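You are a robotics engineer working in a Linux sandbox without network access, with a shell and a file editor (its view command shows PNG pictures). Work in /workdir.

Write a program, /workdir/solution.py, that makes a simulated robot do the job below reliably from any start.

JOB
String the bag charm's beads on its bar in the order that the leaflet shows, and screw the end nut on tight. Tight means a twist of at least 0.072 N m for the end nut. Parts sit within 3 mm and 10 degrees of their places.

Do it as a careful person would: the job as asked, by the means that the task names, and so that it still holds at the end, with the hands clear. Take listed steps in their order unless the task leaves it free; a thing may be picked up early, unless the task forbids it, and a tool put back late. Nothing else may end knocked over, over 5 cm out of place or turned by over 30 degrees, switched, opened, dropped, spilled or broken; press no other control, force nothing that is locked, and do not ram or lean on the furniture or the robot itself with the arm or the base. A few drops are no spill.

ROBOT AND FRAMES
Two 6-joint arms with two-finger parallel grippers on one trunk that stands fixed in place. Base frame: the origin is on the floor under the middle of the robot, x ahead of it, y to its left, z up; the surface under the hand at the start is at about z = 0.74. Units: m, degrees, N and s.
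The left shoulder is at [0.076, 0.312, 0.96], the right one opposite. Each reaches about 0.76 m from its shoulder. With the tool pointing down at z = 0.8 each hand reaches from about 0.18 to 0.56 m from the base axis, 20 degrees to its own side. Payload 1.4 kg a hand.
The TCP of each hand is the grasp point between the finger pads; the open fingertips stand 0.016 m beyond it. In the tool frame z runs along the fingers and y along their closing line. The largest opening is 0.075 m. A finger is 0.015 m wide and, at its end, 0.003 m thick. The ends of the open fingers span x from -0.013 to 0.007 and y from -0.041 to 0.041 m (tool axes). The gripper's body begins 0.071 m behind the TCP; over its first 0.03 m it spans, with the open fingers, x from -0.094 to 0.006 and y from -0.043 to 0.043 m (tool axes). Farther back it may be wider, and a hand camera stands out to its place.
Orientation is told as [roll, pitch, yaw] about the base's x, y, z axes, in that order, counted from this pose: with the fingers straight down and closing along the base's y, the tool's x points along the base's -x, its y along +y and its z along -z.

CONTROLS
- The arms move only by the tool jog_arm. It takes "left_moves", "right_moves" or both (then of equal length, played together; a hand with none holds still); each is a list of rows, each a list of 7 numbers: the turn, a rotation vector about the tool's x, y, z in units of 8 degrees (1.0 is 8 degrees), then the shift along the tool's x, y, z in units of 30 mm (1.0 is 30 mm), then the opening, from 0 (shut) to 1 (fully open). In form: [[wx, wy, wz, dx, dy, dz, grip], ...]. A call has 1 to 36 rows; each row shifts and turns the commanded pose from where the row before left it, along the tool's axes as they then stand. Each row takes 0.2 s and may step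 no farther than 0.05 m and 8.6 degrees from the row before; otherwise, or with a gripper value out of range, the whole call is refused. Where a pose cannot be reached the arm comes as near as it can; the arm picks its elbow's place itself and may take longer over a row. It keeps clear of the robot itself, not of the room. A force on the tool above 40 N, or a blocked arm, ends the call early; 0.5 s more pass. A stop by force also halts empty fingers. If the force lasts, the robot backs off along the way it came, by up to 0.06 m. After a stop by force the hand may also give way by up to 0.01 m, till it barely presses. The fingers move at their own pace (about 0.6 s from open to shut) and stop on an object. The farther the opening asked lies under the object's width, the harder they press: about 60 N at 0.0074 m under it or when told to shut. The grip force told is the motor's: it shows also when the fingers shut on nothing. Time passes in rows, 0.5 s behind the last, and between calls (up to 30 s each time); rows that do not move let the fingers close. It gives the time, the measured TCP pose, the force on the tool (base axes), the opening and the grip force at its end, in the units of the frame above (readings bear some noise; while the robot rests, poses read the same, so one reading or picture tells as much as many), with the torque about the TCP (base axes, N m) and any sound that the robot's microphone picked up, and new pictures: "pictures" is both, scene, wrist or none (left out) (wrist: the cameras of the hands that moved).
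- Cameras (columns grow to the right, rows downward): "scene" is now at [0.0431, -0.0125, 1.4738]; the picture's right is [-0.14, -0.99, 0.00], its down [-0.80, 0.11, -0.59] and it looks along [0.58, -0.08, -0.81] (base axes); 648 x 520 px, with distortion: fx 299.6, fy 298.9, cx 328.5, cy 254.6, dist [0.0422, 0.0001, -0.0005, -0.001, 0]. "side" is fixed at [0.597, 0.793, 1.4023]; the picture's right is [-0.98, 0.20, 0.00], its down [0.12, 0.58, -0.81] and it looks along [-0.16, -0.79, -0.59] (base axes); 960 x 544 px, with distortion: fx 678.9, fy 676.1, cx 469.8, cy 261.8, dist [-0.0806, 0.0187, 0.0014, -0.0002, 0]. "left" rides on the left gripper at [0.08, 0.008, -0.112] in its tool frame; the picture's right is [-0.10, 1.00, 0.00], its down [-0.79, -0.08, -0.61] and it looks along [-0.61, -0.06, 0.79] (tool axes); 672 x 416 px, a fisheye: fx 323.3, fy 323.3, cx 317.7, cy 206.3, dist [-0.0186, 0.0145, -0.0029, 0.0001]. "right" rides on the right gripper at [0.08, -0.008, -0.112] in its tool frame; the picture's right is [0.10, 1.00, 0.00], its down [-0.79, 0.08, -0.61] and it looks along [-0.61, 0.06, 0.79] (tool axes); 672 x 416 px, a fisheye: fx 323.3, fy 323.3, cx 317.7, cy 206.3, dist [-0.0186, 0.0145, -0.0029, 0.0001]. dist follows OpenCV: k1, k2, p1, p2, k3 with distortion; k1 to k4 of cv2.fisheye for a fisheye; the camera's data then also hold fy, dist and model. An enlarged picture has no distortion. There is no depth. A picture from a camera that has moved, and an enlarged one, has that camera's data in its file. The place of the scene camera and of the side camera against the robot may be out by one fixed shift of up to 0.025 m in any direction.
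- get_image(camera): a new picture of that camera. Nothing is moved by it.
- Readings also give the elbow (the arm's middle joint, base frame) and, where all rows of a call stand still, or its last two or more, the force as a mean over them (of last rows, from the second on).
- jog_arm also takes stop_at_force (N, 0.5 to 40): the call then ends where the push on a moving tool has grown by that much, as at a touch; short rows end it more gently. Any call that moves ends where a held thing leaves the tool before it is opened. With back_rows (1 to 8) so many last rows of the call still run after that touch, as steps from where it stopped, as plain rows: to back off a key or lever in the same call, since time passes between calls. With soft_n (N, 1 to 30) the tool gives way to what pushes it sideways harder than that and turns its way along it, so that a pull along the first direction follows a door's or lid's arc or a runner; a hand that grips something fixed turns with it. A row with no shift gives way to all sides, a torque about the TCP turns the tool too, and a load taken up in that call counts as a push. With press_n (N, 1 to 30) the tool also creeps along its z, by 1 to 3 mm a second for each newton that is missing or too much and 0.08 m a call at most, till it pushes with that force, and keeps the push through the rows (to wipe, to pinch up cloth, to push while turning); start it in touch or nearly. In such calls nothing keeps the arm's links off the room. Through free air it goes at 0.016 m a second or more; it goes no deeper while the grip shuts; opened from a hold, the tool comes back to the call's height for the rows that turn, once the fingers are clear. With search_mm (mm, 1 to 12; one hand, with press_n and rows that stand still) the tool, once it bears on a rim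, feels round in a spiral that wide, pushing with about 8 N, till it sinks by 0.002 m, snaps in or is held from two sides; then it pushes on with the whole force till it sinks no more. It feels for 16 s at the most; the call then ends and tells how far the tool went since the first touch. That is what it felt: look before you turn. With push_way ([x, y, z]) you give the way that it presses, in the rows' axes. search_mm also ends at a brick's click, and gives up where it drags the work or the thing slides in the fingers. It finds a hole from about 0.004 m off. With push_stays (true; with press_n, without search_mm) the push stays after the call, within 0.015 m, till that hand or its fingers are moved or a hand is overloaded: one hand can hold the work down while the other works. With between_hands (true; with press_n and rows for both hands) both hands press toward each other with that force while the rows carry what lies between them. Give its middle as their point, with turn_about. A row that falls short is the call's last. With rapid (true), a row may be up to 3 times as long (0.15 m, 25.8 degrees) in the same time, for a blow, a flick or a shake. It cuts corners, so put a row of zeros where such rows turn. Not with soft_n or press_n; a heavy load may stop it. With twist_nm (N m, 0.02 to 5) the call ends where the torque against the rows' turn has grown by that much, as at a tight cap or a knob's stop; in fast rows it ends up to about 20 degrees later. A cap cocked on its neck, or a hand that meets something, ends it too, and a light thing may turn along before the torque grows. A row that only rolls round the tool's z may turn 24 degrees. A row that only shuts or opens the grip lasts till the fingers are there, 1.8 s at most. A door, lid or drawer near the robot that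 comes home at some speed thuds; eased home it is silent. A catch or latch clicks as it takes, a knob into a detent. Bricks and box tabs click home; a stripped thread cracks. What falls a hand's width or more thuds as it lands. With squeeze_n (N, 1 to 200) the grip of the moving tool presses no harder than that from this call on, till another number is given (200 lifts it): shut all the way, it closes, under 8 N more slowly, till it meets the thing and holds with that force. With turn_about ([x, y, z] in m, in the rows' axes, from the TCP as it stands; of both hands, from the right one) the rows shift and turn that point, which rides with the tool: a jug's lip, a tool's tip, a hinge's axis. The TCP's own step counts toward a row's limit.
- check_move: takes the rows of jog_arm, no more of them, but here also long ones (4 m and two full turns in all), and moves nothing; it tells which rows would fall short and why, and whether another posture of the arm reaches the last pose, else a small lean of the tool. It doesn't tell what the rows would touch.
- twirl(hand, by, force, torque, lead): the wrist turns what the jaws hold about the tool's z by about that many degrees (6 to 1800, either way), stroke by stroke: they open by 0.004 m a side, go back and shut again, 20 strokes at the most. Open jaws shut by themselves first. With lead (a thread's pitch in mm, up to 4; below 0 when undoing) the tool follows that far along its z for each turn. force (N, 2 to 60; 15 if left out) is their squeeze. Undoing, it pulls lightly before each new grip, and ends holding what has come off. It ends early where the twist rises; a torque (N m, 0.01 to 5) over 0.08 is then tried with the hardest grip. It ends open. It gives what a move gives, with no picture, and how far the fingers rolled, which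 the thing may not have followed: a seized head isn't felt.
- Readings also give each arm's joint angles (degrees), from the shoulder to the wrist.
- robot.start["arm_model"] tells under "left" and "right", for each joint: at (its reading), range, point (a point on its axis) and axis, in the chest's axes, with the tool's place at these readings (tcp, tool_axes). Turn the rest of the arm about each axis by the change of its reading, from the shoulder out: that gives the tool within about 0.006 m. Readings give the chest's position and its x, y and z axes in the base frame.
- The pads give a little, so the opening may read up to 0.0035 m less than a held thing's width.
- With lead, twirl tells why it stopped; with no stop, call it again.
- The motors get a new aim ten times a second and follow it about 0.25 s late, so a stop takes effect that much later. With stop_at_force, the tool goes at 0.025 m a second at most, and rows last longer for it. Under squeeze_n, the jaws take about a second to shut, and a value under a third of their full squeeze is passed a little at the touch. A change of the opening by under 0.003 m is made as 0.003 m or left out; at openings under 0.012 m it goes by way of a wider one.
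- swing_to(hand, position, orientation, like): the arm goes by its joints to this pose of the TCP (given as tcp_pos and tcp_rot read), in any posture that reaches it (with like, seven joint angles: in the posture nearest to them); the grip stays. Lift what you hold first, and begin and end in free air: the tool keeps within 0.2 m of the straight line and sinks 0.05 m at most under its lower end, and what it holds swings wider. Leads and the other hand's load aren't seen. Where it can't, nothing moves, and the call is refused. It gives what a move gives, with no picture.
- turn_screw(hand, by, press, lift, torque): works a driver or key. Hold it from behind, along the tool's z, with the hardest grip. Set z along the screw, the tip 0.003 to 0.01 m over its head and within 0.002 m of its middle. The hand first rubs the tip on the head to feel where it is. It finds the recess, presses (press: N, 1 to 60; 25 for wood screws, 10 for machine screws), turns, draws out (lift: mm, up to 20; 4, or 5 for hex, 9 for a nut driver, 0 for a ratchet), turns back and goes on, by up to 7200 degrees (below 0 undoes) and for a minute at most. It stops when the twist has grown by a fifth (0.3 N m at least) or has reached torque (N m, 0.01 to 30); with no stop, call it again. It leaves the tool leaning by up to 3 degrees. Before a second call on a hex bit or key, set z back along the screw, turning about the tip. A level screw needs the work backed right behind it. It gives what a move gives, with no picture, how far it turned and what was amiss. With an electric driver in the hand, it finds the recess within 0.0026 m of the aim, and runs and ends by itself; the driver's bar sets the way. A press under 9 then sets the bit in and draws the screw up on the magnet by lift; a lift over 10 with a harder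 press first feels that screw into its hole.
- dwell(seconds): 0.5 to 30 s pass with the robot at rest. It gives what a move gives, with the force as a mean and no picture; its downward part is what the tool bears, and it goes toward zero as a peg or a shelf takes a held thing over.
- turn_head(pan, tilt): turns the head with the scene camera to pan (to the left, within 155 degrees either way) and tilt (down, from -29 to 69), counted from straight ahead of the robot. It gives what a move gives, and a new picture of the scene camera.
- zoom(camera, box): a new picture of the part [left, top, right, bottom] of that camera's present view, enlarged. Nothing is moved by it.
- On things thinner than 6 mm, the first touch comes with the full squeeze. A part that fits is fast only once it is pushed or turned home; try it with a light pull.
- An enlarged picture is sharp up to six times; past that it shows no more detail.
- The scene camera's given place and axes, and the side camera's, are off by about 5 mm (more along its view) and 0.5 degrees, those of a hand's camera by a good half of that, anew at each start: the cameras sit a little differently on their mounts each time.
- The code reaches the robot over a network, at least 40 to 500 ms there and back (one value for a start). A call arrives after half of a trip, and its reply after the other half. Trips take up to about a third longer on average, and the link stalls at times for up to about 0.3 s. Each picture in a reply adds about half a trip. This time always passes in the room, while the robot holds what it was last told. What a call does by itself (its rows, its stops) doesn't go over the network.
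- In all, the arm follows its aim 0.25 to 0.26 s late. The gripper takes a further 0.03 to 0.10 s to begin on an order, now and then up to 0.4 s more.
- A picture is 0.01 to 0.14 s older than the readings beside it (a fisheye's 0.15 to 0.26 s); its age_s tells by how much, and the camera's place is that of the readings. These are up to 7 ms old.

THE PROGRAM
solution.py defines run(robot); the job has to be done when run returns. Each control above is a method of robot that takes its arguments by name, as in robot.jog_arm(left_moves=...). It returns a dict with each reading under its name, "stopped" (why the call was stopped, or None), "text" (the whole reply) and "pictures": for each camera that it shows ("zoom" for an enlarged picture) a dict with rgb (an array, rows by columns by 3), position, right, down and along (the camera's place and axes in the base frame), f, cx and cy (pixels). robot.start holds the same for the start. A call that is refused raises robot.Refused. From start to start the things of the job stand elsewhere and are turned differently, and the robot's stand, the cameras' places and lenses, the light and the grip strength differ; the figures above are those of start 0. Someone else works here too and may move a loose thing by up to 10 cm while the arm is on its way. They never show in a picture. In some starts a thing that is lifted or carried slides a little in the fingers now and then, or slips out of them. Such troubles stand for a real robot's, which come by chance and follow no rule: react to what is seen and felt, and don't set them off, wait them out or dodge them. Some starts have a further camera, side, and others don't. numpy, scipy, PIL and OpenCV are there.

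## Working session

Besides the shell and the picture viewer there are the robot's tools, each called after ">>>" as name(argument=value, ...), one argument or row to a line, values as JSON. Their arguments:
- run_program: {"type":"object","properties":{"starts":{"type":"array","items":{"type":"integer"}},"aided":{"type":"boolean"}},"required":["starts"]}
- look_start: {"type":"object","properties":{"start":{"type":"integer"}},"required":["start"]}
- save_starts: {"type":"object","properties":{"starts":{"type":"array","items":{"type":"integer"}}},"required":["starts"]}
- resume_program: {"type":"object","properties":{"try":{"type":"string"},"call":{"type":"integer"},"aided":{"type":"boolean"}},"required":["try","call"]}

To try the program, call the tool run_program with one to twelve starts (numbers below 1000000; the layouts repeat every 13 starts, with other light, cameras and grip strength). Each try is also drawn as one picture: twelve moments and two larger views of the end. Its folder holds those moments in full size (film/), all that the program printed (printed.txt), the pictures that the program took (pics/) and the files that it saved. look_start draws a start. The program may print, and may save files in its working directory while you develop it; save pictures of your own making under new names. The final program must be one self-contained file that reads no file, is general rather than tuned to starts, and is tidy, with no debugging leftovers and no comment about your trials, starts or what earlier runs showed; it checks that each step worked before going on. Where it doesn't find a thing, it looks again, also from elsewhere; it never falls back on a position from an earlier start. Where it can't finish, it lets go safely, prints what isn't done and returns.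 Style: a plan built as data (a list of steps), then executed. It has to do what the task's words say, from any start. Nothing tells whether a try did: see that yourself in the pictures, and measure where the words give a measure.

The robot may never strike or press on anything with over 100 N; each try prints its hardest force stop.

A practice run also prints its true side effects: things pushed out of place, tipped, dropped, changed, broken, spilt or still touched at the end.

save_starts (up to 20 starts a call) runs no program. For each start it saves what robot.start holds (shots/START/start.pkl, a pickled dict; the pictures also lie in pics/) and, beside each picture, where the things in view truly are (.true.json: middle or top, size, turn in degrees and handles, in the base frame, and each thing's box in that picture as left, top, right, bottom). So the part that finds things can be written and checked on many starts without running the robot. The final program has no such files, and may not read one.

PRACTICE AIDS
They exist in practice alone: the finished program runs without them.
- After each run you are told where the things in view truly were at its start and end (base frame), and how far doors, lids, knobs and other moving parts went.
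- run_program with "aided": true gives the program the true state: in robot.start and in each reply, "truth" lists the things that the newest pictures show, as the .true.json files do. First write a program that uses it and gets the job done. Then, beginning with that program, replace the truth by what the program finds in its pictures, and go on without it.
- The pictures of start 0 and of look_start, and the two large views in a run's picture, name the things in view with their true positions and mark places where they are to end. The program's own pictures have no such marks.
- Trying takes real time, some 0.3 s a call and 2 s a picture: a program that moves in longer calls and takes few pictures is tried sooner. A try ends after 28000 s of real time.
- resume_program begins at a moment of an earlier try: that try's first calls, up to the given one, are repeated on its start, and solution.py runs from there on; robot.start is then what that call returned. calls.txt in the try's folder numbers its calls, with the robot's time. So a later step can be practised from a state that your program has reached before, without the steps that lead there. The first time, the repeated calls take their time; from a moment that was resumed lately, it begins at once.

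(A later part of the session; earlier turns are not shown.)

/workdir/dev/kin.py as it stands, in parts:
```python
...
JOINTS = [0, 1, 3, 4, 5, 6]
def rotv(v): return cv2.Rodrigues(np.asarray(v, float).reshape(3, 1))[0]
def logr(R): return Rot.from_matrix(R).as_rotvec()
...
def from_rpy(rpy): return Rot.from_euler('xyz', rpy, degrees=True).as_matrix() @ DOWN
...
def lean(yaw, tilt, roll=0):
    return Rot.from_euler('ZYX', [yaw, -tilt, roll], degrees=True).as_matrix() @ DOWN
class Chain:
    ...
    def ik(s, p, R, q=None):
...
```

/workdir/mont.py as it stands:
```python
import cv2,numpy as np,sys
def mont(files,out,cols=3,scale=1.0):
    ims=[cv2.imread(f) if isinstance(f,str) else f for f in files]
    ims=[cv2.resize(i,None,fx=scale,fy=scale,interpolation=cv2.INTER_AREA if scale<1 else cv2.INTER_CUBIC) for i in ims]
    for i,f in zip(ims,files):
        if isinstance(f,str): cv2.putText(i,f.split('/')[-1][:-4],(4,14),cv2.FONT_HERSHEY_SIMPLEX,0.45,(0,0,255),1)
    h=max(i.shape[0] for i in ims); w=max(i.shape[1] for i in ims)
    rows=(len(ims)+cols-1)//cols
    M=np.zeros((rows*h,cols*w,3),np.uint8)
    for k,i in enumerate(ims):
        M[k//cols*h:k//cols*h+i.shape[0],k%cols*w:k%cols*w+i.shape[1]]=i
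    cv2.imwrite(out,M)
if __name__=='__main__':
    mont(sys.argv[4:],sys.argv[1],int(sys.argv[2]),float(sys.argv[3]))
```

```bash
cd /workdir; d=$(ls -d runs/* | tail -1); ls $d $d/pics; cat $d/printed.txt
```

```text
runs/004_start0:
calls.txt
film
film.png
log.pkl
pics
printed.txt
solution.py

runs/004_start0/pics:
000_left.json
000_left.png
000_right.json
000_right.png
000_scene.json
000_scene.png
000_side.json
000_side.png
003_left.json
003_left.png
003_scene.json
003_scene.png
094_left.json
094_left.png
095_left.json
095_left.png
096_zoom.json
096_zoom.png
097_zoom.json
097_zoom.png
still 0.8 dp [0.  0.1 0. ] dr [0. 0. 0.] dq [ 0.05  0.06 -0.01 -0.01  0.07  0.05] F [ 0.3 -0.3 -0.1] 
t: 0.8
left_tcp_pos: [0.2522, 0.474, 0.9955]
left_tcp_rot: [0.6, -0.1, 0.1]
left_contact_force: [0.3, -0.3, -0.1]
left_mean force: [-0.15, -0.04, 0.17]
left_ft_torque: [-0.01, -0.03, -0.03]
left_width: 0.075
left_finger_force: 0.2
left_joint angles: [-36.1, 4.3, 0.0, 96.6, 78.7, 90.5, -36.0]
left_elbow: [0.0922, 0.323, 1.2231]
right_tcp_pos: [0.2691, -0.45, 0.9947]
right_tcp_rot: [-0.8, 0.0, -0.1]
right_contact_force: [-0.1, 0.2, 0.2]
right_mean force: [-0.14, 0.04, 0.18]
right_ft_torque: [-0.03, 0.0, -0.01]
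right_width: 0.075
right_finger_force: 0.0
right_joint angles: [-30.2, 4.5, 0.0, 96.5, 78.6, 90.7, -30.1]
right_elbow: [0.0951, -0.32, 1.2229]
left joints allow a turn about the tool's z of: [80.0, -160.0]
chest position: [0.0001, -0.0, 0.9598]
chest axes: [[1.0, 0.0, 0.0], [0.0, 1.0, 0.0], [0.0, 0.0, 1.0]]
head pan, tilt: [-8.0, 54.0]
still 1.7 dp [0.  0.1 0. ] dr [0. 0. 0.] dq [ 0.05  0.06 -0.01 -0.01  0.07  0.05] F [-0.1 -0.3 -0.3] 
there 5.5 dp [-1.9  0.6  1.4] dr [-0.03 -0.21  0.06] dq [ 0.05 -0.57  0.61 -0.14  0.16  0.02] F [ 4.2 -2.   1. ] 
t: 5.5
left_tcp_pos: [0.4581, 0.0606, 0.9014]
left_tcp_rot: [0.1, -40.2, -30.0]
left_contact_force: [4.2, -2.0, 1.0]
left_ft_torque: [0.0, 0.1, -0.02]
left_width: 0.075
left_finger_force: 0.0
left_joint angles: [31.2, 19.8, 0.0, 106.1, 14.0, 90.9, 0.9]
left_elbow: [0.1539, 0.243, 1.2081]
right_tcp_pos: [0.2691, -0.4501, 0.9947]
right_tcp_rot: [-0.8, 0.0, -0.1]
right_contact_force: [-0.8, 0.5, 0.0]
right_ft_torque: [-0.01, -0.02, 0.0]
right_width: 0.075
right_finger_force: 0.1
right_joint angles: [-30.2, 4.5, 0.0, 96.5, 78.6, 90.7, -30.1]
right_elbow: [0.095, -0.3211, 1.2229]
left joints allow a turn about the tool's z of: [120.0, -120.0]
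chest position: [0.0001, -0.0, 0.9598]
chest axes: [[1.0, 0.0, 0.0], [0.0, 1.0, 0.0], [0.0, 0.0, 1.0]]
head pan, tilt: [-8.0, 54.0]
[ 31.2  19.8 106.1  14.   90.9   0.9]
still 6.6 dp [-1.4  0.4  1.5] dr [-0.15 -0.26  0.1 ] dq [ 0.05 -0.57  0.61 -0.34  0.06  0.02] F [-0.2  0.5 -0.6] 
still 7.4 dp [-1.4  0.4  1.5] dr [-0.15 -0.26  0.1 ] dq [ 0.05 -0.57  0.61 -0.34  0.06  0.02] F [-0.6  0.7  0.7] 
still 8.3 dp [-1.4  0.4  1.5] dr [-0.15 -0.26  0.1 ] dq [ 0.05 -0.57  0.61 -0.34  0.06  0.02] F [-0.1  0.8  0.8] 
t: 13.9
left_tcp_pos: [0.4586, 0.0604, 0.9014]
left_tcp_rot: [0.0, -40.3, -30.0]
left_contact_force: [-0.2, 0.4, 0.1]
left_mean force: [-0.06, 0.3, 0.34]
left_ft_torque: [0.01, 0.01, 0.01]
left_width: 0.075
left_finger_force: 0.1
left_joint angles: [31.2, 19.8, 0.0, 106.1, 13.8, 90.8, 0.9]
left_elbow: [0.1539, 0.243, 1.2081]
right_tcp_pos: [0.2691, -0.45, 0.9947]
right_tcp_rot: [-0.8, 0.0, -0.1]
right_contact_force: [-0.3, 0.0, 0.2]
right_mean force: [0.02, 0.09, 0.09]
right_ft_torque: [0.0, 0.0, -0.01]
right_width: 0.075
right_finger_force: 0.0
right_joint angles: [-30.2, 4.5, 0.0, 96.5, 78.6, 90.7, -30.1]
right_elbow: [0.0949, -0.32, 1.2232]
chest position: [0.0001, -0.0, 0.9598]
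chest axes: [[1.0, 0.0, 0.0], [0.0, 1.0, 0.0], [0.0, 0.0, 1.0]]
head pan, tilt: [-8.0, 54.0]
still 14.8 dp [-1.4  0.4  1.4] dr [-0.15 -0.26 -0.  ] dq [ 0.05 -0.57  0.61 -0.34  0.06  0.02] F [0.  0.8 0.9] 
ax0 1 15.6 dp [-1.9  0.8  0.9] dr [-0.1  -0.17  0.1 ] dq [ 0.03 -0.54  0.65 -0.31  0.11  0.08] F [-1.4  1.  -0.2] 
ax0 2 16.4 dp [-1.5  0.   0.3] dr [-0.1  -0.17  0.1 ] dq [ 0.1  -0.31  0.59 -0.38  0.16  0.13] F [-0.7 -0.5 -1.4] 
ax0 3 17.3 dp [-1.5  0.2  0.3] dr [-0.15 -0.26  0.1 ] dq [ 0.18 -0.38  0.63 -0.45  0.2   0.19] F [-0.9  0.9  0. ] 
ax0 4 18.1 dp [-1.4 -0.4  0.9] dr [-0.15 -0.26  0.1 ] dq [ 0.15 -0.46  0.57 -0.52  0.25  0.25] F [-2.1 -0.9  0.1] 
ax0 5 19.0 dp [-1.2 -1.1  1.9] dr [-0.2  -0.35  0.1 ] dq [ 0.23 -0.43  0.41 -0.39  0.3   0.31] F [-1.2  1.7 -0.6] 
ax0 6 19.9 dp [-0.5 -0.3  1.6] dr [-0.07 -0.42  0.13] dq [ 0.2  -0.4   0.36 -0.46  0.25  0.16] F [-2.1  0.  -0.3] 
ax0 7 20.7 dp [-1.5 -0.4  1.6] dr [-0.07 -0.42  0.13] dq [ 0.27 -0.58  0.6  -0.53  0.29  0.22] F [-0.7  0.5 -0.9] 
ax0 8 21.6 dp [0.1 0.  1.8] dr [-0.12 -0.51  0.13] dq [ 0.05 -0.35  0.35 -0.5   0.24  0.07] F [-0.8  1.  -0.1] 
ax0 7 22.4 dp [ 0.9 -0.8  1.5] dr [-0.12 -0.51  0.13] dq [ 0.17 -0.18  0.1  -0.43  0.29  0.02] F [-4.2  2.5  0. ] 
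ax0 6 23.3 dp [1.9 0.  1.6] dr [-0.12 -0.51  0.13] dq [-0.   -0.   -0.04 -0.36  0.15 -0.04] F [ 2.8 -0.6 -0.5] 
ax0 5 24.1 dp [ 1.2 -0.6  0.2] dr [-0.02 -0.34  0.03] dq [ 0.03  0.17 -0.09 -0.39  0.2   0.01] F [ 1.8 -1.5 -1.2] 
ax0 4 25.0 dp [ 0.7  0.1 -1.3] dr [ 0.13 -0.08  0.03] dq [-0.05  0.24  0.07 -0.32  0.15 -0.05] F [1.9 0.  0.6] 
ax0 3 25.8 dp [ 1.6  0.1 -1.3] dr [ 0.13 -0.08  0.03] dq [-0.12  0.42 -0.17 -0.25  0.1  -0.11] F [1.2 0.5 0.4] 
ax0 2 26.7 dp [ 0.6  0.5 -2. ] dr [ 0.18  0.01 -0.07] dq [ 0.    0.29  0.09 -0.28  0.06 -0.17] F [-1.   1.7 -1.4] 
ax0 1 27.5 dp [ 0.9  0.5 -2. ] dr [ 0.18  0.01 -0.07] dq [-0.07  0.36  0.05 -0.31  0.01 -0.22] F [ 1.  -0.2  0.7] 
ax0 0 28.4 dp [ 0.4  0.8 -1.9] dr [ 0.18  0.01 -0.07] dq [-0.05  0.23  0.11 -0.24  0.06 -0.18] F [ 2.  -0.8  0.7] 
ax0 -1 29.2 dp [ 0.3  0.5 -1.9] dr [ 0.23  0.1  -0.07] dq [-0.02  0.3   0.07 -0.18  0.01 -0.14] F [ 1.2 -1.3 -0.3] 
ax0 -2 30.1 dp [-0.1  0.7 -2.4] dr [ 0.23  0.1  -0.07] dq [ 0.    0.28  0.23 -0.31  0.06 -0.2 ] F [ 1.4 -0.3 -0.2] 
ax0 -3 30.9 dp [-0.2  0.3 -2.5] dr [ 0.18  0.01 -0.07] dq [ 0.03  0.25  0.19 -0.35  0.01 -0.15] F [1.2 0.4 0.2] 
ax0 -4 31.8 dp [-0.2  0.1 -2.3] dr [ 0.18  0.01 -0.07] dq [ 0.05  0.22  0.25 -0.38  0.06 -0.11] F [ 4.  -3.2 -1.2] 
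ax0 -3 32.6 dp [-1.   0.5 -2.5] dr [ 0.23  0.1  -0.07] dq [ 0.03  0.15  0.39 -0.35  0.11 -0.05] F [-1.3  0.6 -1.5] 
ax0 -2 33.5 dp [-1.3 -0.2 -1.7] dr [ 0.13 -0.08 -0.07] dq [ 0.2  -0.02  0.43 -0.41  0.16  0.  ] F [-1.9  0.7 -1.5] 
ax0 -1 34.3 dp [-1.4 -0.1 -0.4] dr [ 0.13 -0.08  0.03] dq [ 0.18 -0.1   0.27 -0.08  0.21  0.06] F [-0.9  1.2  0.7] 
ax0 0 35.2 dp [-0.4 -0.9  0.5] dr [ 0.08 -0.16  0.03] dq [ 0.15 -0.07  0.01 -0.14  0.26  0.12] F [-1.4  1.8 -0.7] 
ax1 1 36.0 dp [ 0.2 -1.   0.7] dr [ 0.08 -0.16  0.03] dq [ 0.18  0.04 -0.04 -0.1   0.24  0.12] F [-0.2 -0.2 -0.2] 
ax1 2 36.9 dp [ 0.6 -1.1  0.5] dr [ 0.08 -0.16  0.13] dq [ 0.2   0.14 -0.18 -0.06  0.22  0.11] F [ 0.9 -0.3  0.1] 
ax1 3 37.7 dp [ 0.8 -0.4  0. ] dr [ 0.13 -0.08  0.13] dq [ 0.03  0.24 -0.23 -0.02  0.2   0.11] F [ 3.6 -1.4  0.1] 
ax1 4 38.6 dp [ 0.   0.1 -2. ] dr [0.23 0.1  0.13] dq [ 0.05  0.35 -0.07 -0.08  0.28  0.1 ] F [ 1.4 -1.  -0.1] 
ax1 5 39.4 dp [ 0.3 -0.2 -1.5] dr [0.23 0.1  0.13] dq [ 0.08  0.35 -0.11 -0.04  0.26  0.1 ] F [ 5.5 -2.7  0.1] 
ax1 6 40.3 dp [ 0.7  0.  -1.4] dr [0.23 0.1  0.23] dq [ 0.01  0.35 -0.25  0.    0.24  0.1 ] F [ 1.2 -1.3 -0.5] 
ax1 7 41.1 dp [ 1.  -0.5 -1.4] dr [0.23 0.1  0.23] dq [ 0.03  0.45 -0.39  0.04  0.23  0.09] F [ 1.4 -0.8 -0.7] 
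ax1 8 42.0 dp [ 0.8 -0.1 -1.1] dr [0.23 0.1  0.23] dq [ 0.06  0.45 -0.33  0.08  0.31  0.09] F [ 0.1 -0.7  0. ] 
ax1 7 42.8 dp [ 0.4 -0.1 -0.9] dr [0.23 0.1  0.13] dq [ 0.03  0.25 -0.19  0.04  0.23  0.09] F [ 1.2 -1.3 -0.1] 
ax1 6 43.7 dp [ 0.2  0.5 -0.9] dr [0.23 0.1  0.03] dq [ 0.01  0.15 -0.05  0.    0.14 -0.  ] F [ 1.5 -0.1  0.3] 
ax1 5 44.7 dp [-0.2  0.7 -0.3] dr [0.18 0.01 0.03] dq [-0.02  0.05 -0.01  0.06  0.16 -0.1 ] F [ 3.8 -1.4 -0.1] 
ax1 4 45.6 dp [ 0.   1.8 -0.5] dr [0.23 0.1  0.03] dq [-0.15  0.05  0.13  0.02 -0.02 -0.2 ] F [-4.7  3.3 -1.1] 
ax1 3 46.4 dp [0.4 1.1 0.6] dr [ 0.13 -0.08  0.03] dq [-0.07 -0.06 -0.03 -0.02  0.   -0.19] F [-2.   2.6 -0.6] 
ax1 2 47.3 dp [-0.2  1.2  0.7] dr [ 0.13 -0.08 -0.07] dq [-0.1  -0.16  0.22 -0.06  0.02 -0.19] F [-0.6 -0.2  1.4] 
ax1 1 48.1 dp [0.2 1.1 1.3] dr [ 0.08 -0.16 -0.07] dq [-0.12 -0.16  0.06 -0.   -0.06 -0.18] F [-1.2  1.  -0.4] 
ax1 0 49.0 dp [0.1 1.9 1.3] dr [ 0.08 -0.16 -0.07] dq [-0.25 -0.27  0.21 -0.04 -0.14 -0.28] F [-0.9  1.5  0.4] 
ax1 -1 49.8 dp [0.3 1.1 0.9] dr [ 0.02 -0.12 -0.14] dq [-0.17 -0.17  0.15 -0.09 -0.12 -0.28] F [-1.   1.5 -0.3] 
ax1 -2 50.7 dp [-0.2  1.2  1.2] dr [ 0.02 -0.12 -0.14] dq [-0.1  -0.28  0.2  -0.03 -0.   -0.27] F [ 0.9 -1.   0.1] 
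ax1 -3 51.6 dp [-1.   0.7  1. ] dr [ 0.02 -0.12 -0.14] dq [-0.02 -0.28  0.35 -0.07  0.02 -0.17] F [-1.   1.6  0.3] 
ax1 -4 52.4 dp [0.2 0.3 1.2] dr [ 0.02 -0.12 -0.14] dq [-0.04 -0.09 -0.01 -0.02  0.04 -0.16] F [-4.1  3.3 -0.3] 
ax1 -3 53.3 dp [ 0.5 -0.2  1.4] dr [ 0.02 -0.12 -0.14] dq [-0.02 -0.08 -0.15  0.03  0.02 -0.07] F [-0.3  0.3  0.4] 
ax1 -2 54.1 dp [ 0.8 -0.8  1.4] dr [ 0.02 -0.12 -0.04] dq [ 0.1   0.02 -0.3   0.07  0.1  -0.07] F [-0.1 -0.3 -0.3] 
ax1 -1 55.0 dp [ 1.  -1.5  1.4] dr [ 0.02 -0.12 -0.04] dq [ 0.13  0.13 -0.45  0.11  0.18  0.02] F [ 0.6 -0.5 -0.7] 
ax1 0 55.8 dp [ 0.  -1.3 -0.2] dr [ 0.12  0.05 -0.04] dq [ 0.25  0.23 -0.29  0.16  0.26  0.12] F [ 0.  -1.2  0.1] 
ax2 1 56.7 dp [ 0.  -1.2 -1.2] dr [0.12 0.05 0.06] dq [ 0.15  0.31 -0.16 -0.06  0.26  0.12] F [ 0.7 -0.9 -0.1] 
ax2 2 57.6 dp [-0.2 -1.  -2.2] dr [0.12 0.05 0.06] dq [ 0.15  0.39 -0.03 -0.17  0.26  0.12] F [ 0.  -0.8 -0.6] 
ax2 3 58.4 dp [-0.2 -1.  -3.3] dr [0.17 0.13 0.06] dq [ 0.15  0.47  0.1  -0.38  0.26  0.12] F [ 0.8 -0.4  0. ] 
ax2 4 59.3 dp [-0.8 -1.2 -3.8] dr [0.23 0.1  0.03] dq [ 0.25  0.45  0.14 -0.4   0.26  0.12] F [-1.6  0.6 -1.1] 
ax2 5 60.1 dp [-0.8 -1.1 -3.8] dr [0.28 0.18 0.03] dq [ 0.25  0.43  0.17 -0.31  0.26  0.12] F [ 0.9 -1.3 -0.7] 
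ax2 6 61.0 dp [-0.9 -1.1 -4.4] dr [0.33 0.27 0.03] dq [ 0.25  0.61  0.11 -0.22  0.26  0.12] F [ 0.7 -0.9 -0.6] 
ax2 7 61.8 dp [-1.  -0.4 -4. ] dr [0.33 0.27 0.03] dq [ 0.15  0.49  0.15 -0.24  0.26  0.12] F [-0.9  0.9 -2.1] 
ax2 8 62.7 dp [-0.8 -0.2 -4.2] dr [0.38 0.36 0.13] dq [ 0.15  0.56  0.08 -0.15  0.16  0.02] F [-4.1  1.6 -0.7] 
ax2 7 63.5 dp [-0.9 -0.7 -3.1] dr [0.33 0.27 0.03] dq [ 0.15  0.49 -0.05 -0.04  0.26  0.12] F [ 0.8 -0.3  0.2] 
ax2 6 64.4 dp [-0.4 -0.3 -2.1] dr [0.28 0.18 0.03] dq [ 0.05  0.41 -0.09  0.08  0.16  0.02] F [ 1.2 -0.6 -0.4] 
ax2 5 65.2 dp [-0.8 -1.2 -1.1] dr [ 0.28  0.18 -0.07] dq [ 0.25  0.33 -0.23  0.19  0.26  0.12] F [ 0.4 -1.   2.7] 
ax2 4 66.1 dp [ 0.  -0.7  0.3] dr [0.23 0.1  0.03] dq [ 0.15  0.25 -0.36  0.4   0.26  0.02] F [ 1.  -0.7  0.8] 
ax2 3 66.9 dp [ 0.5 -0.9  0.9] dr [ 0.08 -0.16  0.03] dq [ 0.15  0.17 -0.3   0.12  0.26  0.02] F [ 1.6 -0.4  0.9] 
ax2 2 67.8 dp [ 0.8 -1.2  1.9] dr [ 0.03 -0.25  0.03] dq [ 0.15  0.09 -0.43  0.13  0.26  0.02] F [ 0.2 -0.5  1.4] 
ax2 1 68.6 dp [ 1.3 -1.1  2.7] dr [-0.02 -0.34  0.03] dq [ 0.15  0.01 -0.56  0.24  0.16  0.02] F [-0.1 -0.2  0.7] 
ax2 0 69.5 dp [ 0.7 -0.8  1.2] dr [ 0.08 -0.16  0.03] dq [ 0.05  0.13 -0.29  0.16  0.16  0.02] F [ 0.7 -0.1  1. ] 
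ax2 -1 70.3 dp [ 0.8 -0.4  1.2] dr [ 0.03 -0.25  0.13] dq [ 0.05  0.05 -0.22 -0.03  0.16  0.02] F [-0.8 -0.1  1.7] 
ax2 -2 71.2 dp [ 0.8 -0.4  1.8] dr [ 0.03 -0.25  0.13] dq [ 0.05 -0.03 -0.25  0.08  0.16  0.02] F [ 0.  -0.6  0.9] 
ax2 -3 72.0 dp [-0.1 -0.1  1.6] dr [ 0.03 -0.25  0.03] dq [ 0.05 -0.12  0.02 -0.    0.26  0.02] F [ 3.1 -2.1  0.3] 
ax2 -4 72.9 dp [ 0.9 -0.4  1.9] dr [ 0.03 -0.25  0.13] dq [ 0.05 -0.1  -0.21  0.01  0.16  0.02] F [-1.8  0.4  1.7] 
ax2 -3 73.7 dp [ 0.9 -0.5  0.9] dr [-0.02 -0.34  0.13] dq [ 0.05 -0.02 -0.08 -0.2   0.16  0.02] F [-1.2  0.7 -0.3] 
ax2 -2 74.6 dp [ 0.8 -0.4 -0.1] dr [ 0.03 -0.25  0.13] dq [ 0.05  0.07  0.05 -0.42  0.16  0.02] F [-0.4  0.2  0.3] 
ax2 -1 75.4 dp [ 0.5 -0.6 -1. ] dr [ 0.08 -0.16  0.03] dq [ 0.05  0.15  0.18 -0.43  0.16  0.02] F [-0.7  0.8 -0.1] 
ax2 0 76.3 dp [ 0.4  0.1 -1.9] dr [ 0.13 -0.08  0.13] dq [ 0.05  0.23  0.21 -0.44  0.16  0.02] F [-2.8  1.1 -1.3] 
shut 77.6 dp [-0.7 -1.4 -1.8] dr [ 0.18  0.01 -0.17] dq [ 0.25  0.23  0.11 -0.24  0.16  0.02] F [-2.8  2.9 -0.8] 
g 78.8 dp [-0.1  0.4 -1.8] dr [ 0.3   0.06 -0.01] dq [ 0.05  0.23  0.01 -0.14  0.16 -0.08] F [-0.9  0.2 -0.3] 
4.00 times; it has an f, cx and cy of its own {'position': array([0.35, 0.13, 0.93]), 'right': array([0.56, 0.83, 0.07]), 'down': array([ 0.14, -0.18,  0.97]), 'along': array([ 0.82, -0.54, -0.22]), 'f': 1293.3, 'cx': 325.8, 'cy': 489.3, 'age_s': 0.259}
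1.78 times; it has an f, cx and cy of its own {'position': array([0.35, 0.13, 0.93]), 'right': array([0.56, 0.83, 0.07]), 'down': array([ 0.14, -0.18,  0.97]), 'along': array([ 0.82, -0.54, -0.22]), 'f': 574.6, 'cx': 940.6, 'cy': 714.3, 'age_s': 0.245}
left hand would fall short: row 1 (row 1: the arm is stretched; short by 0.314 m and 0.0 degrees; no clear posture reaches the last pose from here)
```

```bash
cd /workdir; python3 mont.py /tmp/m1.png 2 1 runs/004_start0/pics/003_{left,scene}.png runs/004_start0/pics/09[4-7]*.png
```

```text
(no output)
```

View /tmp/m1.png

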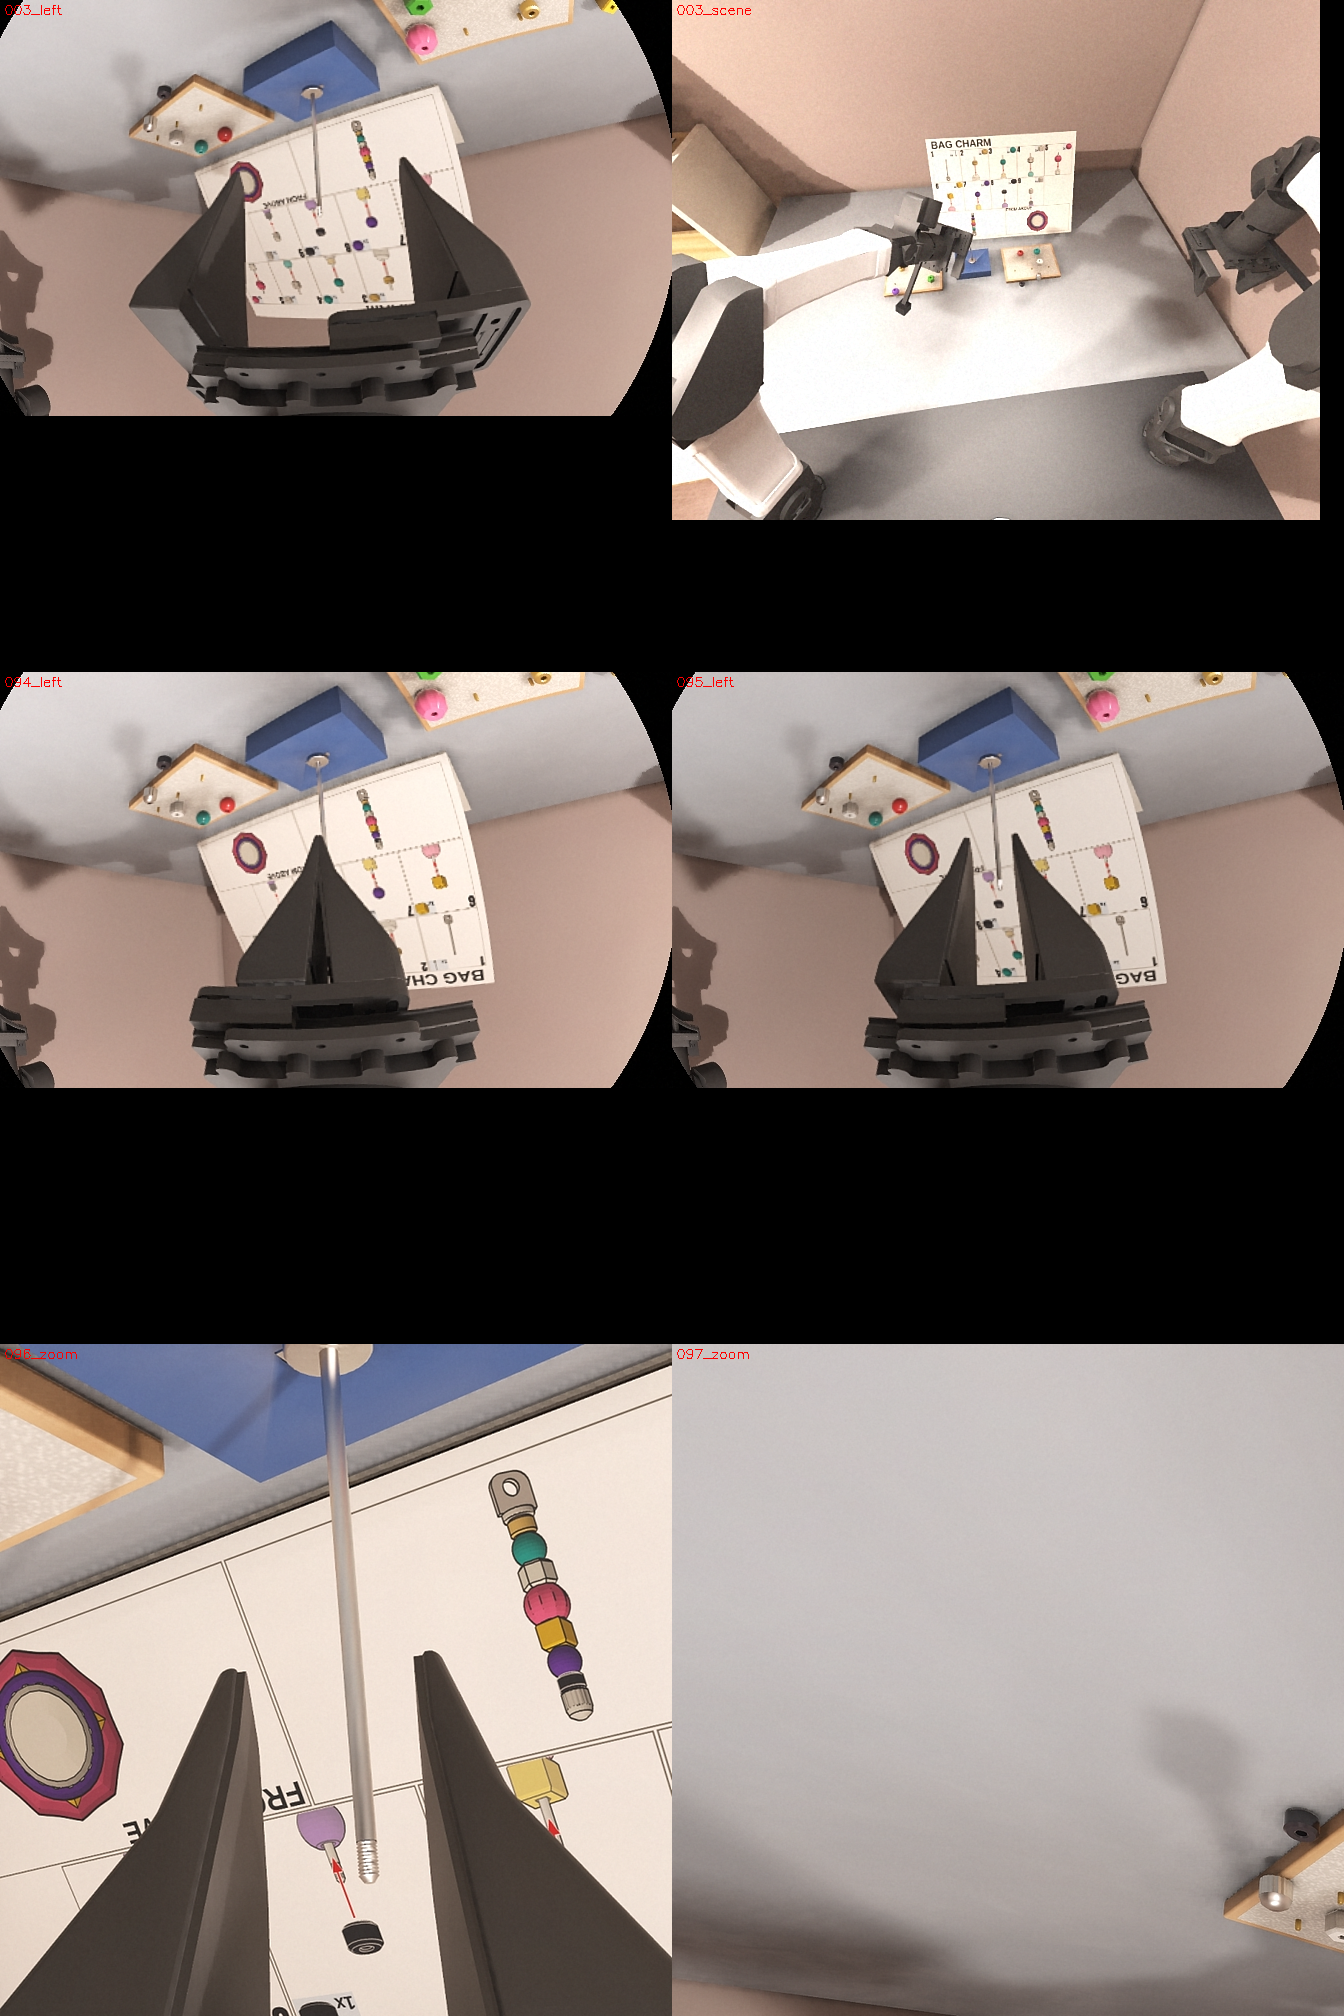

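```bash
cd /workdir; cat > dev/base.py <<'E'
np.set_printoptions(precision=2,suppress=True,linewidth=170)
LOG=[]
class View:
    def __init__(s,pic):
        s.rgb=pic.get('rgb'); s.o=np.array(pic['position'],float)
        s.R=Rot.from_matrix(np.array([pic['right'],pic['down'],pic['along']]).T).as_matrix()
        s.K=np.array([[pic['f'],0,pic['cx']],[0,pic.get('fy',pic['f']),pic['cy']],[0,0,1.]])
        s.model=pic.get('model'); s.dist=np.array(pic.get('dist',np.zeros(5)),float)
    def pix_cam(s,C):
        C=np.asarray(C,float); sh=C.shape[:-1]; C=C.reshape(-1,1,3)
        f=cv2.fisheye.projectPoints if s.model=='fisheye' else cv2.projectPoints
        return f(C,np.zeros(3),np.zeros(3),s.K,s.dist)[0].reshape(*sh,2)
    def pix(s,P): return s.pix_cam((np.asarray(P,float)-s.o)@s.R)
    def ray_cam(s,uv):
        uv=np.asarray(uv,float); sh=uv.shape[:-1]; uv=uv.reshape(-1,1,2)
        f=cv2.fisheye.undistortPoints if s.model=='fisheye' else cv2.undistortPoints
        n=f(uv,s.K,s.dist).reshape(*sh,2)
        d=np.concatenate([n,np.ones((*sh,1))],-1)
        return d/np.linalg.norm(d,axis=-1,keepdims=True)
    def ray(s,uv): return s.ray_cam(uv)@s.R.T
class Arm:
    def __init__(s, robot, side):
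        s.robot=robot; s.side=side; s.chain=Chain(robot.start,side); s.take(robot.start)
        s.pc=s.p.copy(); s.Rc=s.R.copy(); s.grip=1.0; s.verbose=False
        s.view=View(robot.start['pictures'][side]) if side in robot.start['pictures'] else None
        s.base=s.chain.pt[0]
    def take(s,r):
        s.r=r; s.p=np.array(r[s.side+'_tcp_pos']); s.R=from_rpy(r[s.side+'_tcp_rot']); s.q=np.array(r[s.side+'_joint angles'])[JOINTS]
        s.F=np.array(r[s.side+'_contact_force']); s.T=np.array(r[s.side+'_ft_torque']); s.w=r[s.side+'_width']
        if s.side in r.get('pictures',{}): s.view=View(r['pictures'][s.side])
    def az(s,p): return np.degrees(np.arctan2(p[1]-s.base[1],p[0]-s.base[0]))
    def rows(s,p,R,grip=None,step=0.03,ang=8,n=None):
        if grip is not None: s.grip=grip
        w=logr(R@s.Rc.T); d=p-s.pc
        n=n or int(max(1,np.ceil(np.linalg.norm(d)/step),np.ceil(np.degrees(np.linalg.norm(w))/ang)))
        out=[]
        for i in range(n):
            out.append([*(np.degrees(s.Rc.T@w/n)/8),*(s.Rc.T@d/n/0.03),s.grip])
            s.Rc=rotv(w/n)@s.Rc
        s.pc=np.array(p,float); s.Rc=R.copy()
        return [[float(x) for x in r] for r in out]
    def play(s,rows,tag='',**kw):
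        r=s.robot.jog_arm(**{s.side+'_moves':rows},**kw); s.take(r)
        qc=s.chain.ik(s.pc,s.Rc,s.q)
        LOG.append(dict(tag=tag,side=s.side,pc=s.pc.copy(),Rc=s.Rc.copy(),qc=qc,p=s.p,R=s.R,q=s.q,F=s.F,T=s.T,t=r['t'],w=s.w,truth=r.get('truth')))
        if s.verbose or r['stopped']: print(tag,r['t'],'dp',(s.p-s.pc)*1e3,'dr',np.degrees(logr(s.R@s.Rc.T)),'F',s.F,'T',s.T,'w',s.w,r['stopped'] or '')
        return r
    def go(s,p,R,tag='',grip=None,step=0.03,ang=8,n=None,**kw): return s.play(s.rows(np.array(p),R,grip,step,ang,n),tag,**kw)
    def look(s):
        r=s.robot.get_image(camera=s.side); s.view=View(r['pictures'][s.side]); s.truth=r.get('truth'); return s.view
    def zoom(s,uv,half):
        hx=half*672/416
        r=s.robot.zoom(camera=s.side,box=[int(max(0,uv[0]-hx)),int(max(0,uv[1]-half)),int(min(671,uv[0]+hx)),int(min(415,uv[1]+half))])
        s.truth=r.get('truth')
        return View(r['pictures']['zoom'])
def thing(truth,name):
    for t in truth or []:
        if name in t['name']: return t
E
cat > dev/exp2.py <<'E'
def run(robot):
    A={'left':Arm(robot,'left'),'right':Arm(robot,'right')}
    T={t['name']:t for t in robot.start['truth']}
    out=[]
    for side,a in A.items():
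        home=(a.pc.copy(),a.Rc.copy())
        for n,t in list(T.items())[:8]:
            c=np.array(t['centre'])
            if (side=='left')!=any(k in n for k in ['gold','pink','yellow','purple']): continue
            R=lean(a.az(c),35); p=c-R[:,2]*0.04+[0,0,0.01]
            if a.chain.ik(p,R,a.q) is None: print('unreach',n); continue
            a.go(a.pc*[1,1,0]+[0,0,max(0.88,a.pc[2])],a.Rc)
            a.go(p*[1,1,0]+[0,0,0.88],R)
            a.go(p,R,grip=0.5)
            robot.dwell(seconds=0.5)
            v=a.look(); tr=a.truth
            z=a.zoom(v.pix(c),50)
            out.append(dict(name=n,side=side,view=v.__dict__,zoom=z.__dict__,truth=tr,p=a.p,R=a.R,q=a.q))
        if side=='left':
            for k in range(3):
                a.go(a.pc+[0,0.002,0],a.Rc); print('step',(a.p-a.pc)*1e3,a.F)
                for i in range(4):
                    a.take(robot.dwell(seconds=0.5)); print('  ',(a.p-a.pc)*1e3,a.F)
        a.go(a.pc*[1,1,0]+[0,0,0.9],a.Rc)
        a.go(np.array([0.25,0.42 if side=='left' else -0.42,0.99]),home[1])
    pickle.dump(out,open('log.pkl','wb'))
E
cat dev/kin.py dev/base.py dev/exp2.py > solution.py
```

```text
(no output)
```

>>> run_program(
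  starts=[0,1,8],
  aided=true,
)

```text
start 0: the program ran to its end; ended at 72 s after 67 calls; force stops 0; side effects: none; picture: runs/005_start0/film.png
truly, at the start (base frame, m): gold spacer bead middle [0.56, 0.209, 0.757], turned -131.0 degrees; teal round bead middle [0.568, -0.191, 0.76], turned 21.0 degrees; white hexagon bead middle [0.528, -0.19, 0.759], turned -69.0 degrees; pink melon bead middle [0.551, 0.113, 0.762], turned 86.0 degrees; yellow cube bead middle [0.581, 0.294, 0.748], turned 105.0 degrees; purple round bead middle [0.484, 0.22, 0.76], turned 172.0 degrees; black spacer bead middle [0.471, -0.129, 0.745], turned -89.0 degrees; end nut middle [0.482, -0.178, 0.76], turned -145.0 degrees
truly, at the end (base frame, m): gold spacer bead middle [0.56, 0.209, 0.757], turned -131.0 degrees; teal round bead middle [0.568, -0.191, 0.76], turned 21.0 degrees; white hexagon bead middle [0.528, -0.19, 0.759], turned -69.0 degrees; pink melon bead middle [0.551, 0.113, 0.762], turned 86.0 degrees; yellow cube bead middle [0.581, 0.294, 0.748], turned 105.0 degrees; purple round bead middle [0.484, 0.22, 0.76], turned 172.0 degrees; black spacer bead middle [0.471, -0.129, 0.745], turned -89.0 degrees; end nut middle [0.482, -0.178, 0.76], turned -145.0 degrees; bead board middle [0.54, 0.175, 0.749], turned -90.0 degrees
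step [-0.15 -0.85  2.33] [-0.9 -0.7  0.5]
   [-0.25 -0.85  2.33] [ 0.4 -1.   0.6]
   [-0.25 -0.85  2.23] [ 0.  -0.5  1.2]
   [-0.25 -0.85  2.23] [0.3 1.1 0.9]
   [-0.35 -0.85  2.23] [-0.4  0.   1. ]
step [-0.25 -1.35  2.23] [ 0.2 -0.5  0.9]
   [-0.25 -0.85  2.23] [ 0.3 -0.1  0.4]
   [-0.25 -0.85  2.13] [ 0.8 -0.4  1.2]
   [-0.35 -0.85  2.13] [ 1.1 -0.6  0.8]
   [-0.45 -0.75  2.03] [ 0.5 -0.8  0.1]
step [ 0.05 -0.25  1.93] [-0.2  0.1  0.5]
   [ 0.05 -0.25  1.93] [ 0.4 -0.7  0.3]
   [ 0.05 -0.25  1.93] [-0.1  0.4  0.8]
   [-0.05 -0.25  1.83] [0.2 0.6 1.1]
   [-0.05 -0.25  1.83] [ 0.7 -0.8  0.8]

start 1: the program ran to its end; ended at 67 s after 67 calls; force stops 0; side effects: none; picture: runs/005_start1/film.png
truly, at the start (base frame, m): gold spacer bead middle [0.542, 0.15, 0.757], turned 75.0 degrees; teal round bead middle [0.624, -0.177, 0.749], turned -33.0 degrees; white hexagon bead middle [0.592, -0.086, 0.749], turned 101.0 degrees; pink melon bead middle [0.525, 0.25, 0.762], turned 155.0 degrees; yellow cube bead middle [0.474, 0.27, 0.76], turned 86.0 degrees; purple round bead middle [0.577, 0.136, 0.76], turned -70.0 degrees; black spacer bead middle [0.469, -0.185, 0.747], turned 91.0 degrees; end nut middle [0.487, -0.021, 0.748], turned -117.0 degrees; green hexagon bead middle [0.498, 0.154, 0.759], turned -90.0 degrees; bead board middle [0.529, -0.143, 0.749], turned -80.0 degrees; red round bead middle [0.553, -0.114, 0.76], turned -80.0 degrees; bead board middle [0.526, 0.204, 0.749], turned -90.0 degrees; charm bar middle [0.55, 0.055, 0.819], turned -90.0 degrees; beading block middle [0.55, 0.055, 0.756], turned -90.0 degrees
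truly, at the end (base frame, m): gold spacer bead middle [0.542, 0.15, 0.757], turned 75.0 degrees; teal round bead middle [0.624, -0.177, 0.749], turned -33.0 degrees; white hexagon bead middle [0.592, -0.086, 0.749], turned 101.0 degrees; pink melon bead middle [0.525, 0.25, 0.762], turned 155.0 degrees; yellow cube bead middle [0.474, 0.27, 0.76], turned 86.0 degrees; purple round bead middle [0.577, 0.136, 0.76], turned -70.0 degrees; black spacer bead middle [0.469, -0.185, 0.747], turned 91.0 degrees; end nut middle [0.487, -0.021, 0.748], turned -117.0 degrees; bead board middle [0.526, 0.204, 0.749], turned -90.0 degrees; green hexagon bead middle [0.498, 0.154, 0.759], turned -90.0 degrees
step [ 1.27 -0.74  4.83] [-0.2  0.3  1. ]
   [ 1.27 -0.64  4.83] [-0.8 -0.6 -0.2]
   [ 1.17 -0.64  4.73] [-1.   0.6  0.6]
   [ 1.17 -0.64  4.73] [ 0.5 -1.2  1.2]
   [ 1.17 -0.64  4.63] [-0.8 -0.3  1.3]
step [ 0.67 -0.94  3.33] [0.8 0.5 0.8]
   [ 0.57 -0.94  3.23] [-0.1 -0.5  0.7]
   [ 0.57 -0.94  3.23] [0.  0.2 0.5]
   [ 0.57 -0.84  3.13] [ 0.6 -0.3  0.5]
   [ 0.57 -0.84  3.13] [ 0.1 -0.5  0.4]
step [ 0.77 -0.64  2.73] [ 4.5 -1.4 -0.1]
   [ 0.27 -0.54  1.83] [ 1.1 -0.4  0.9]
   [ 0.27 -0.54  1.83] [ 0.9 -0.3  1. ]
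   [ 0.27 -0.54  1.83] [ 1.  -0.5  0.1]
   [ 0.27 -0.44  1.73] [-0.2  0.3  0. ]

start 8: the program ran to its end; ended at 80 s after 67 calls; force stops 0; side effects: none; picture: runs/005_start8/film.png
truly, at the start (base frame, m): gold spacer bead middle [0.458, 0.173, 0.745], turned -71.0 degrees; teal round bead middle [0.492, -0.092, 0.76], turned -34.0 degrees; white hexagon bead middle [0.633, -0.19, 0.747], turned -59.0 degrees; pink melon bead middle [0.57, 0.182, 0.762], turned -90.0 degrees; yellow cube bead middle [0.458, 0.099, 0.748], turned 106.0 degrees; purple round bead middle [0.609, 0.263, 0.749], turned -77.0 degrees; black spacer bead middle [0.539, -0.255, 0.745], turned -58.0 degrees; end nut middle [0.531, -0.087, 0.76], turned -15.0 degrees; bead board middle [0.54, -0.165, 0.749], turned -90.0 degrees; charm bar middle [0.55, 0.005, 0.819], turned -90.0 degrees; red round bead middle [0.568, -0.14, 0.76], turned -90.0 degrees; beading block middle [0.55, 0.005, 0.756], turned -90.0 degrees; green hexagon bead middle [0.514, 0.107, 0.759], turned -90.0 degrees; bead board middle [0.542, 0.157, 0.749], turned -90.0 degrees
truly, at the end (base frame, m): gold spacer bead middle [0.458, 0.173, 0.745], turned -71.0 degrees; teal round bead middle [0.492, -0.092, 0.76], turned -34.0 degrees; white hexagon bead middle [0.633, -0.19, 0.747], turned -59.0 degrees; pink melon bead middle [0.57, 0.182, 0.762], turned -90.0 degrees; yellow cube bead middle [0.458, 0.099, 0.748], turned 106.0 degrees; purple round bead middle [0.609, 0.263, 0.749], turned -77.0 degrees; black spacer bead middle [0.539, -0.255, 0.745], turned -58.0 degrees; end nut middle [0.531, -0.087, 0.76], turned -15.0 degrees
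step [-0.31 -2.65  0.73] [0.3 0.1 0.6]
   [-0.31 -2.55  0.73] [-0.5 -0.2 -0.1]
   [-0.31 -2.55  0.63] [ 0.2 -0.2  0.6]
   [-0.41 -2.55  0.63] [-0.5  0.6  0.3]
   [-0.41 -2.55  0.63] [-0.8  0.2 -0.3]
step [-0.21 -2.55  0.63] [-0.4 -0.4  0.8]
   [-0.21 -2.55  0.63] [-0.9 -0.7  0.7]
   [-0.11 -2.45  0.63] [-0.9 -0.6  0.4]
   [-0.11 -2.45  0.63] [-2.   0.1 -0.4]
   [-0.11 -2.45  0.63] [-0.9  0.1  0.2]
step [ 0.79 -1.35  1.23] [ 3.8 -0.9 -1.2]
   [ 0.69 -1.45  0.93] [-0.8 -0.7 -0.2]
   [ 0.69 -1.45  0.93] [-0.1 -0.1 -0.2]
   [ 0.69 -1.45  0.93] [-0.6 -0.3  1. ]
   [ 0.69 -1.45  0.83] [-0.9  0.3  0.2]
```

```bash
cd /workdir; ls -d runs/*; cat > /tmp/d.py <<'E'
import sys,glob,pickle,cv2; sys.path.insert(0,'/workdir')
from mont import mont
ims=[]
for d in sorted(glob.glob('/workdir/runs/*'))[-3:]:
    for o in pickle.load(open(d+'/log.pkl','rb')):
        ims.append(o['zoom']['rgb'][::-1,::-1,::-1][:,128:544].copy())
mont(ims,'/tmp/m1.png',6,0.78)
E
python3 /tmp/d.py
```

```text
runs/002_start0
runs/004_start0
runs/005_start0
runs/005_start1
runs/005_start8
```

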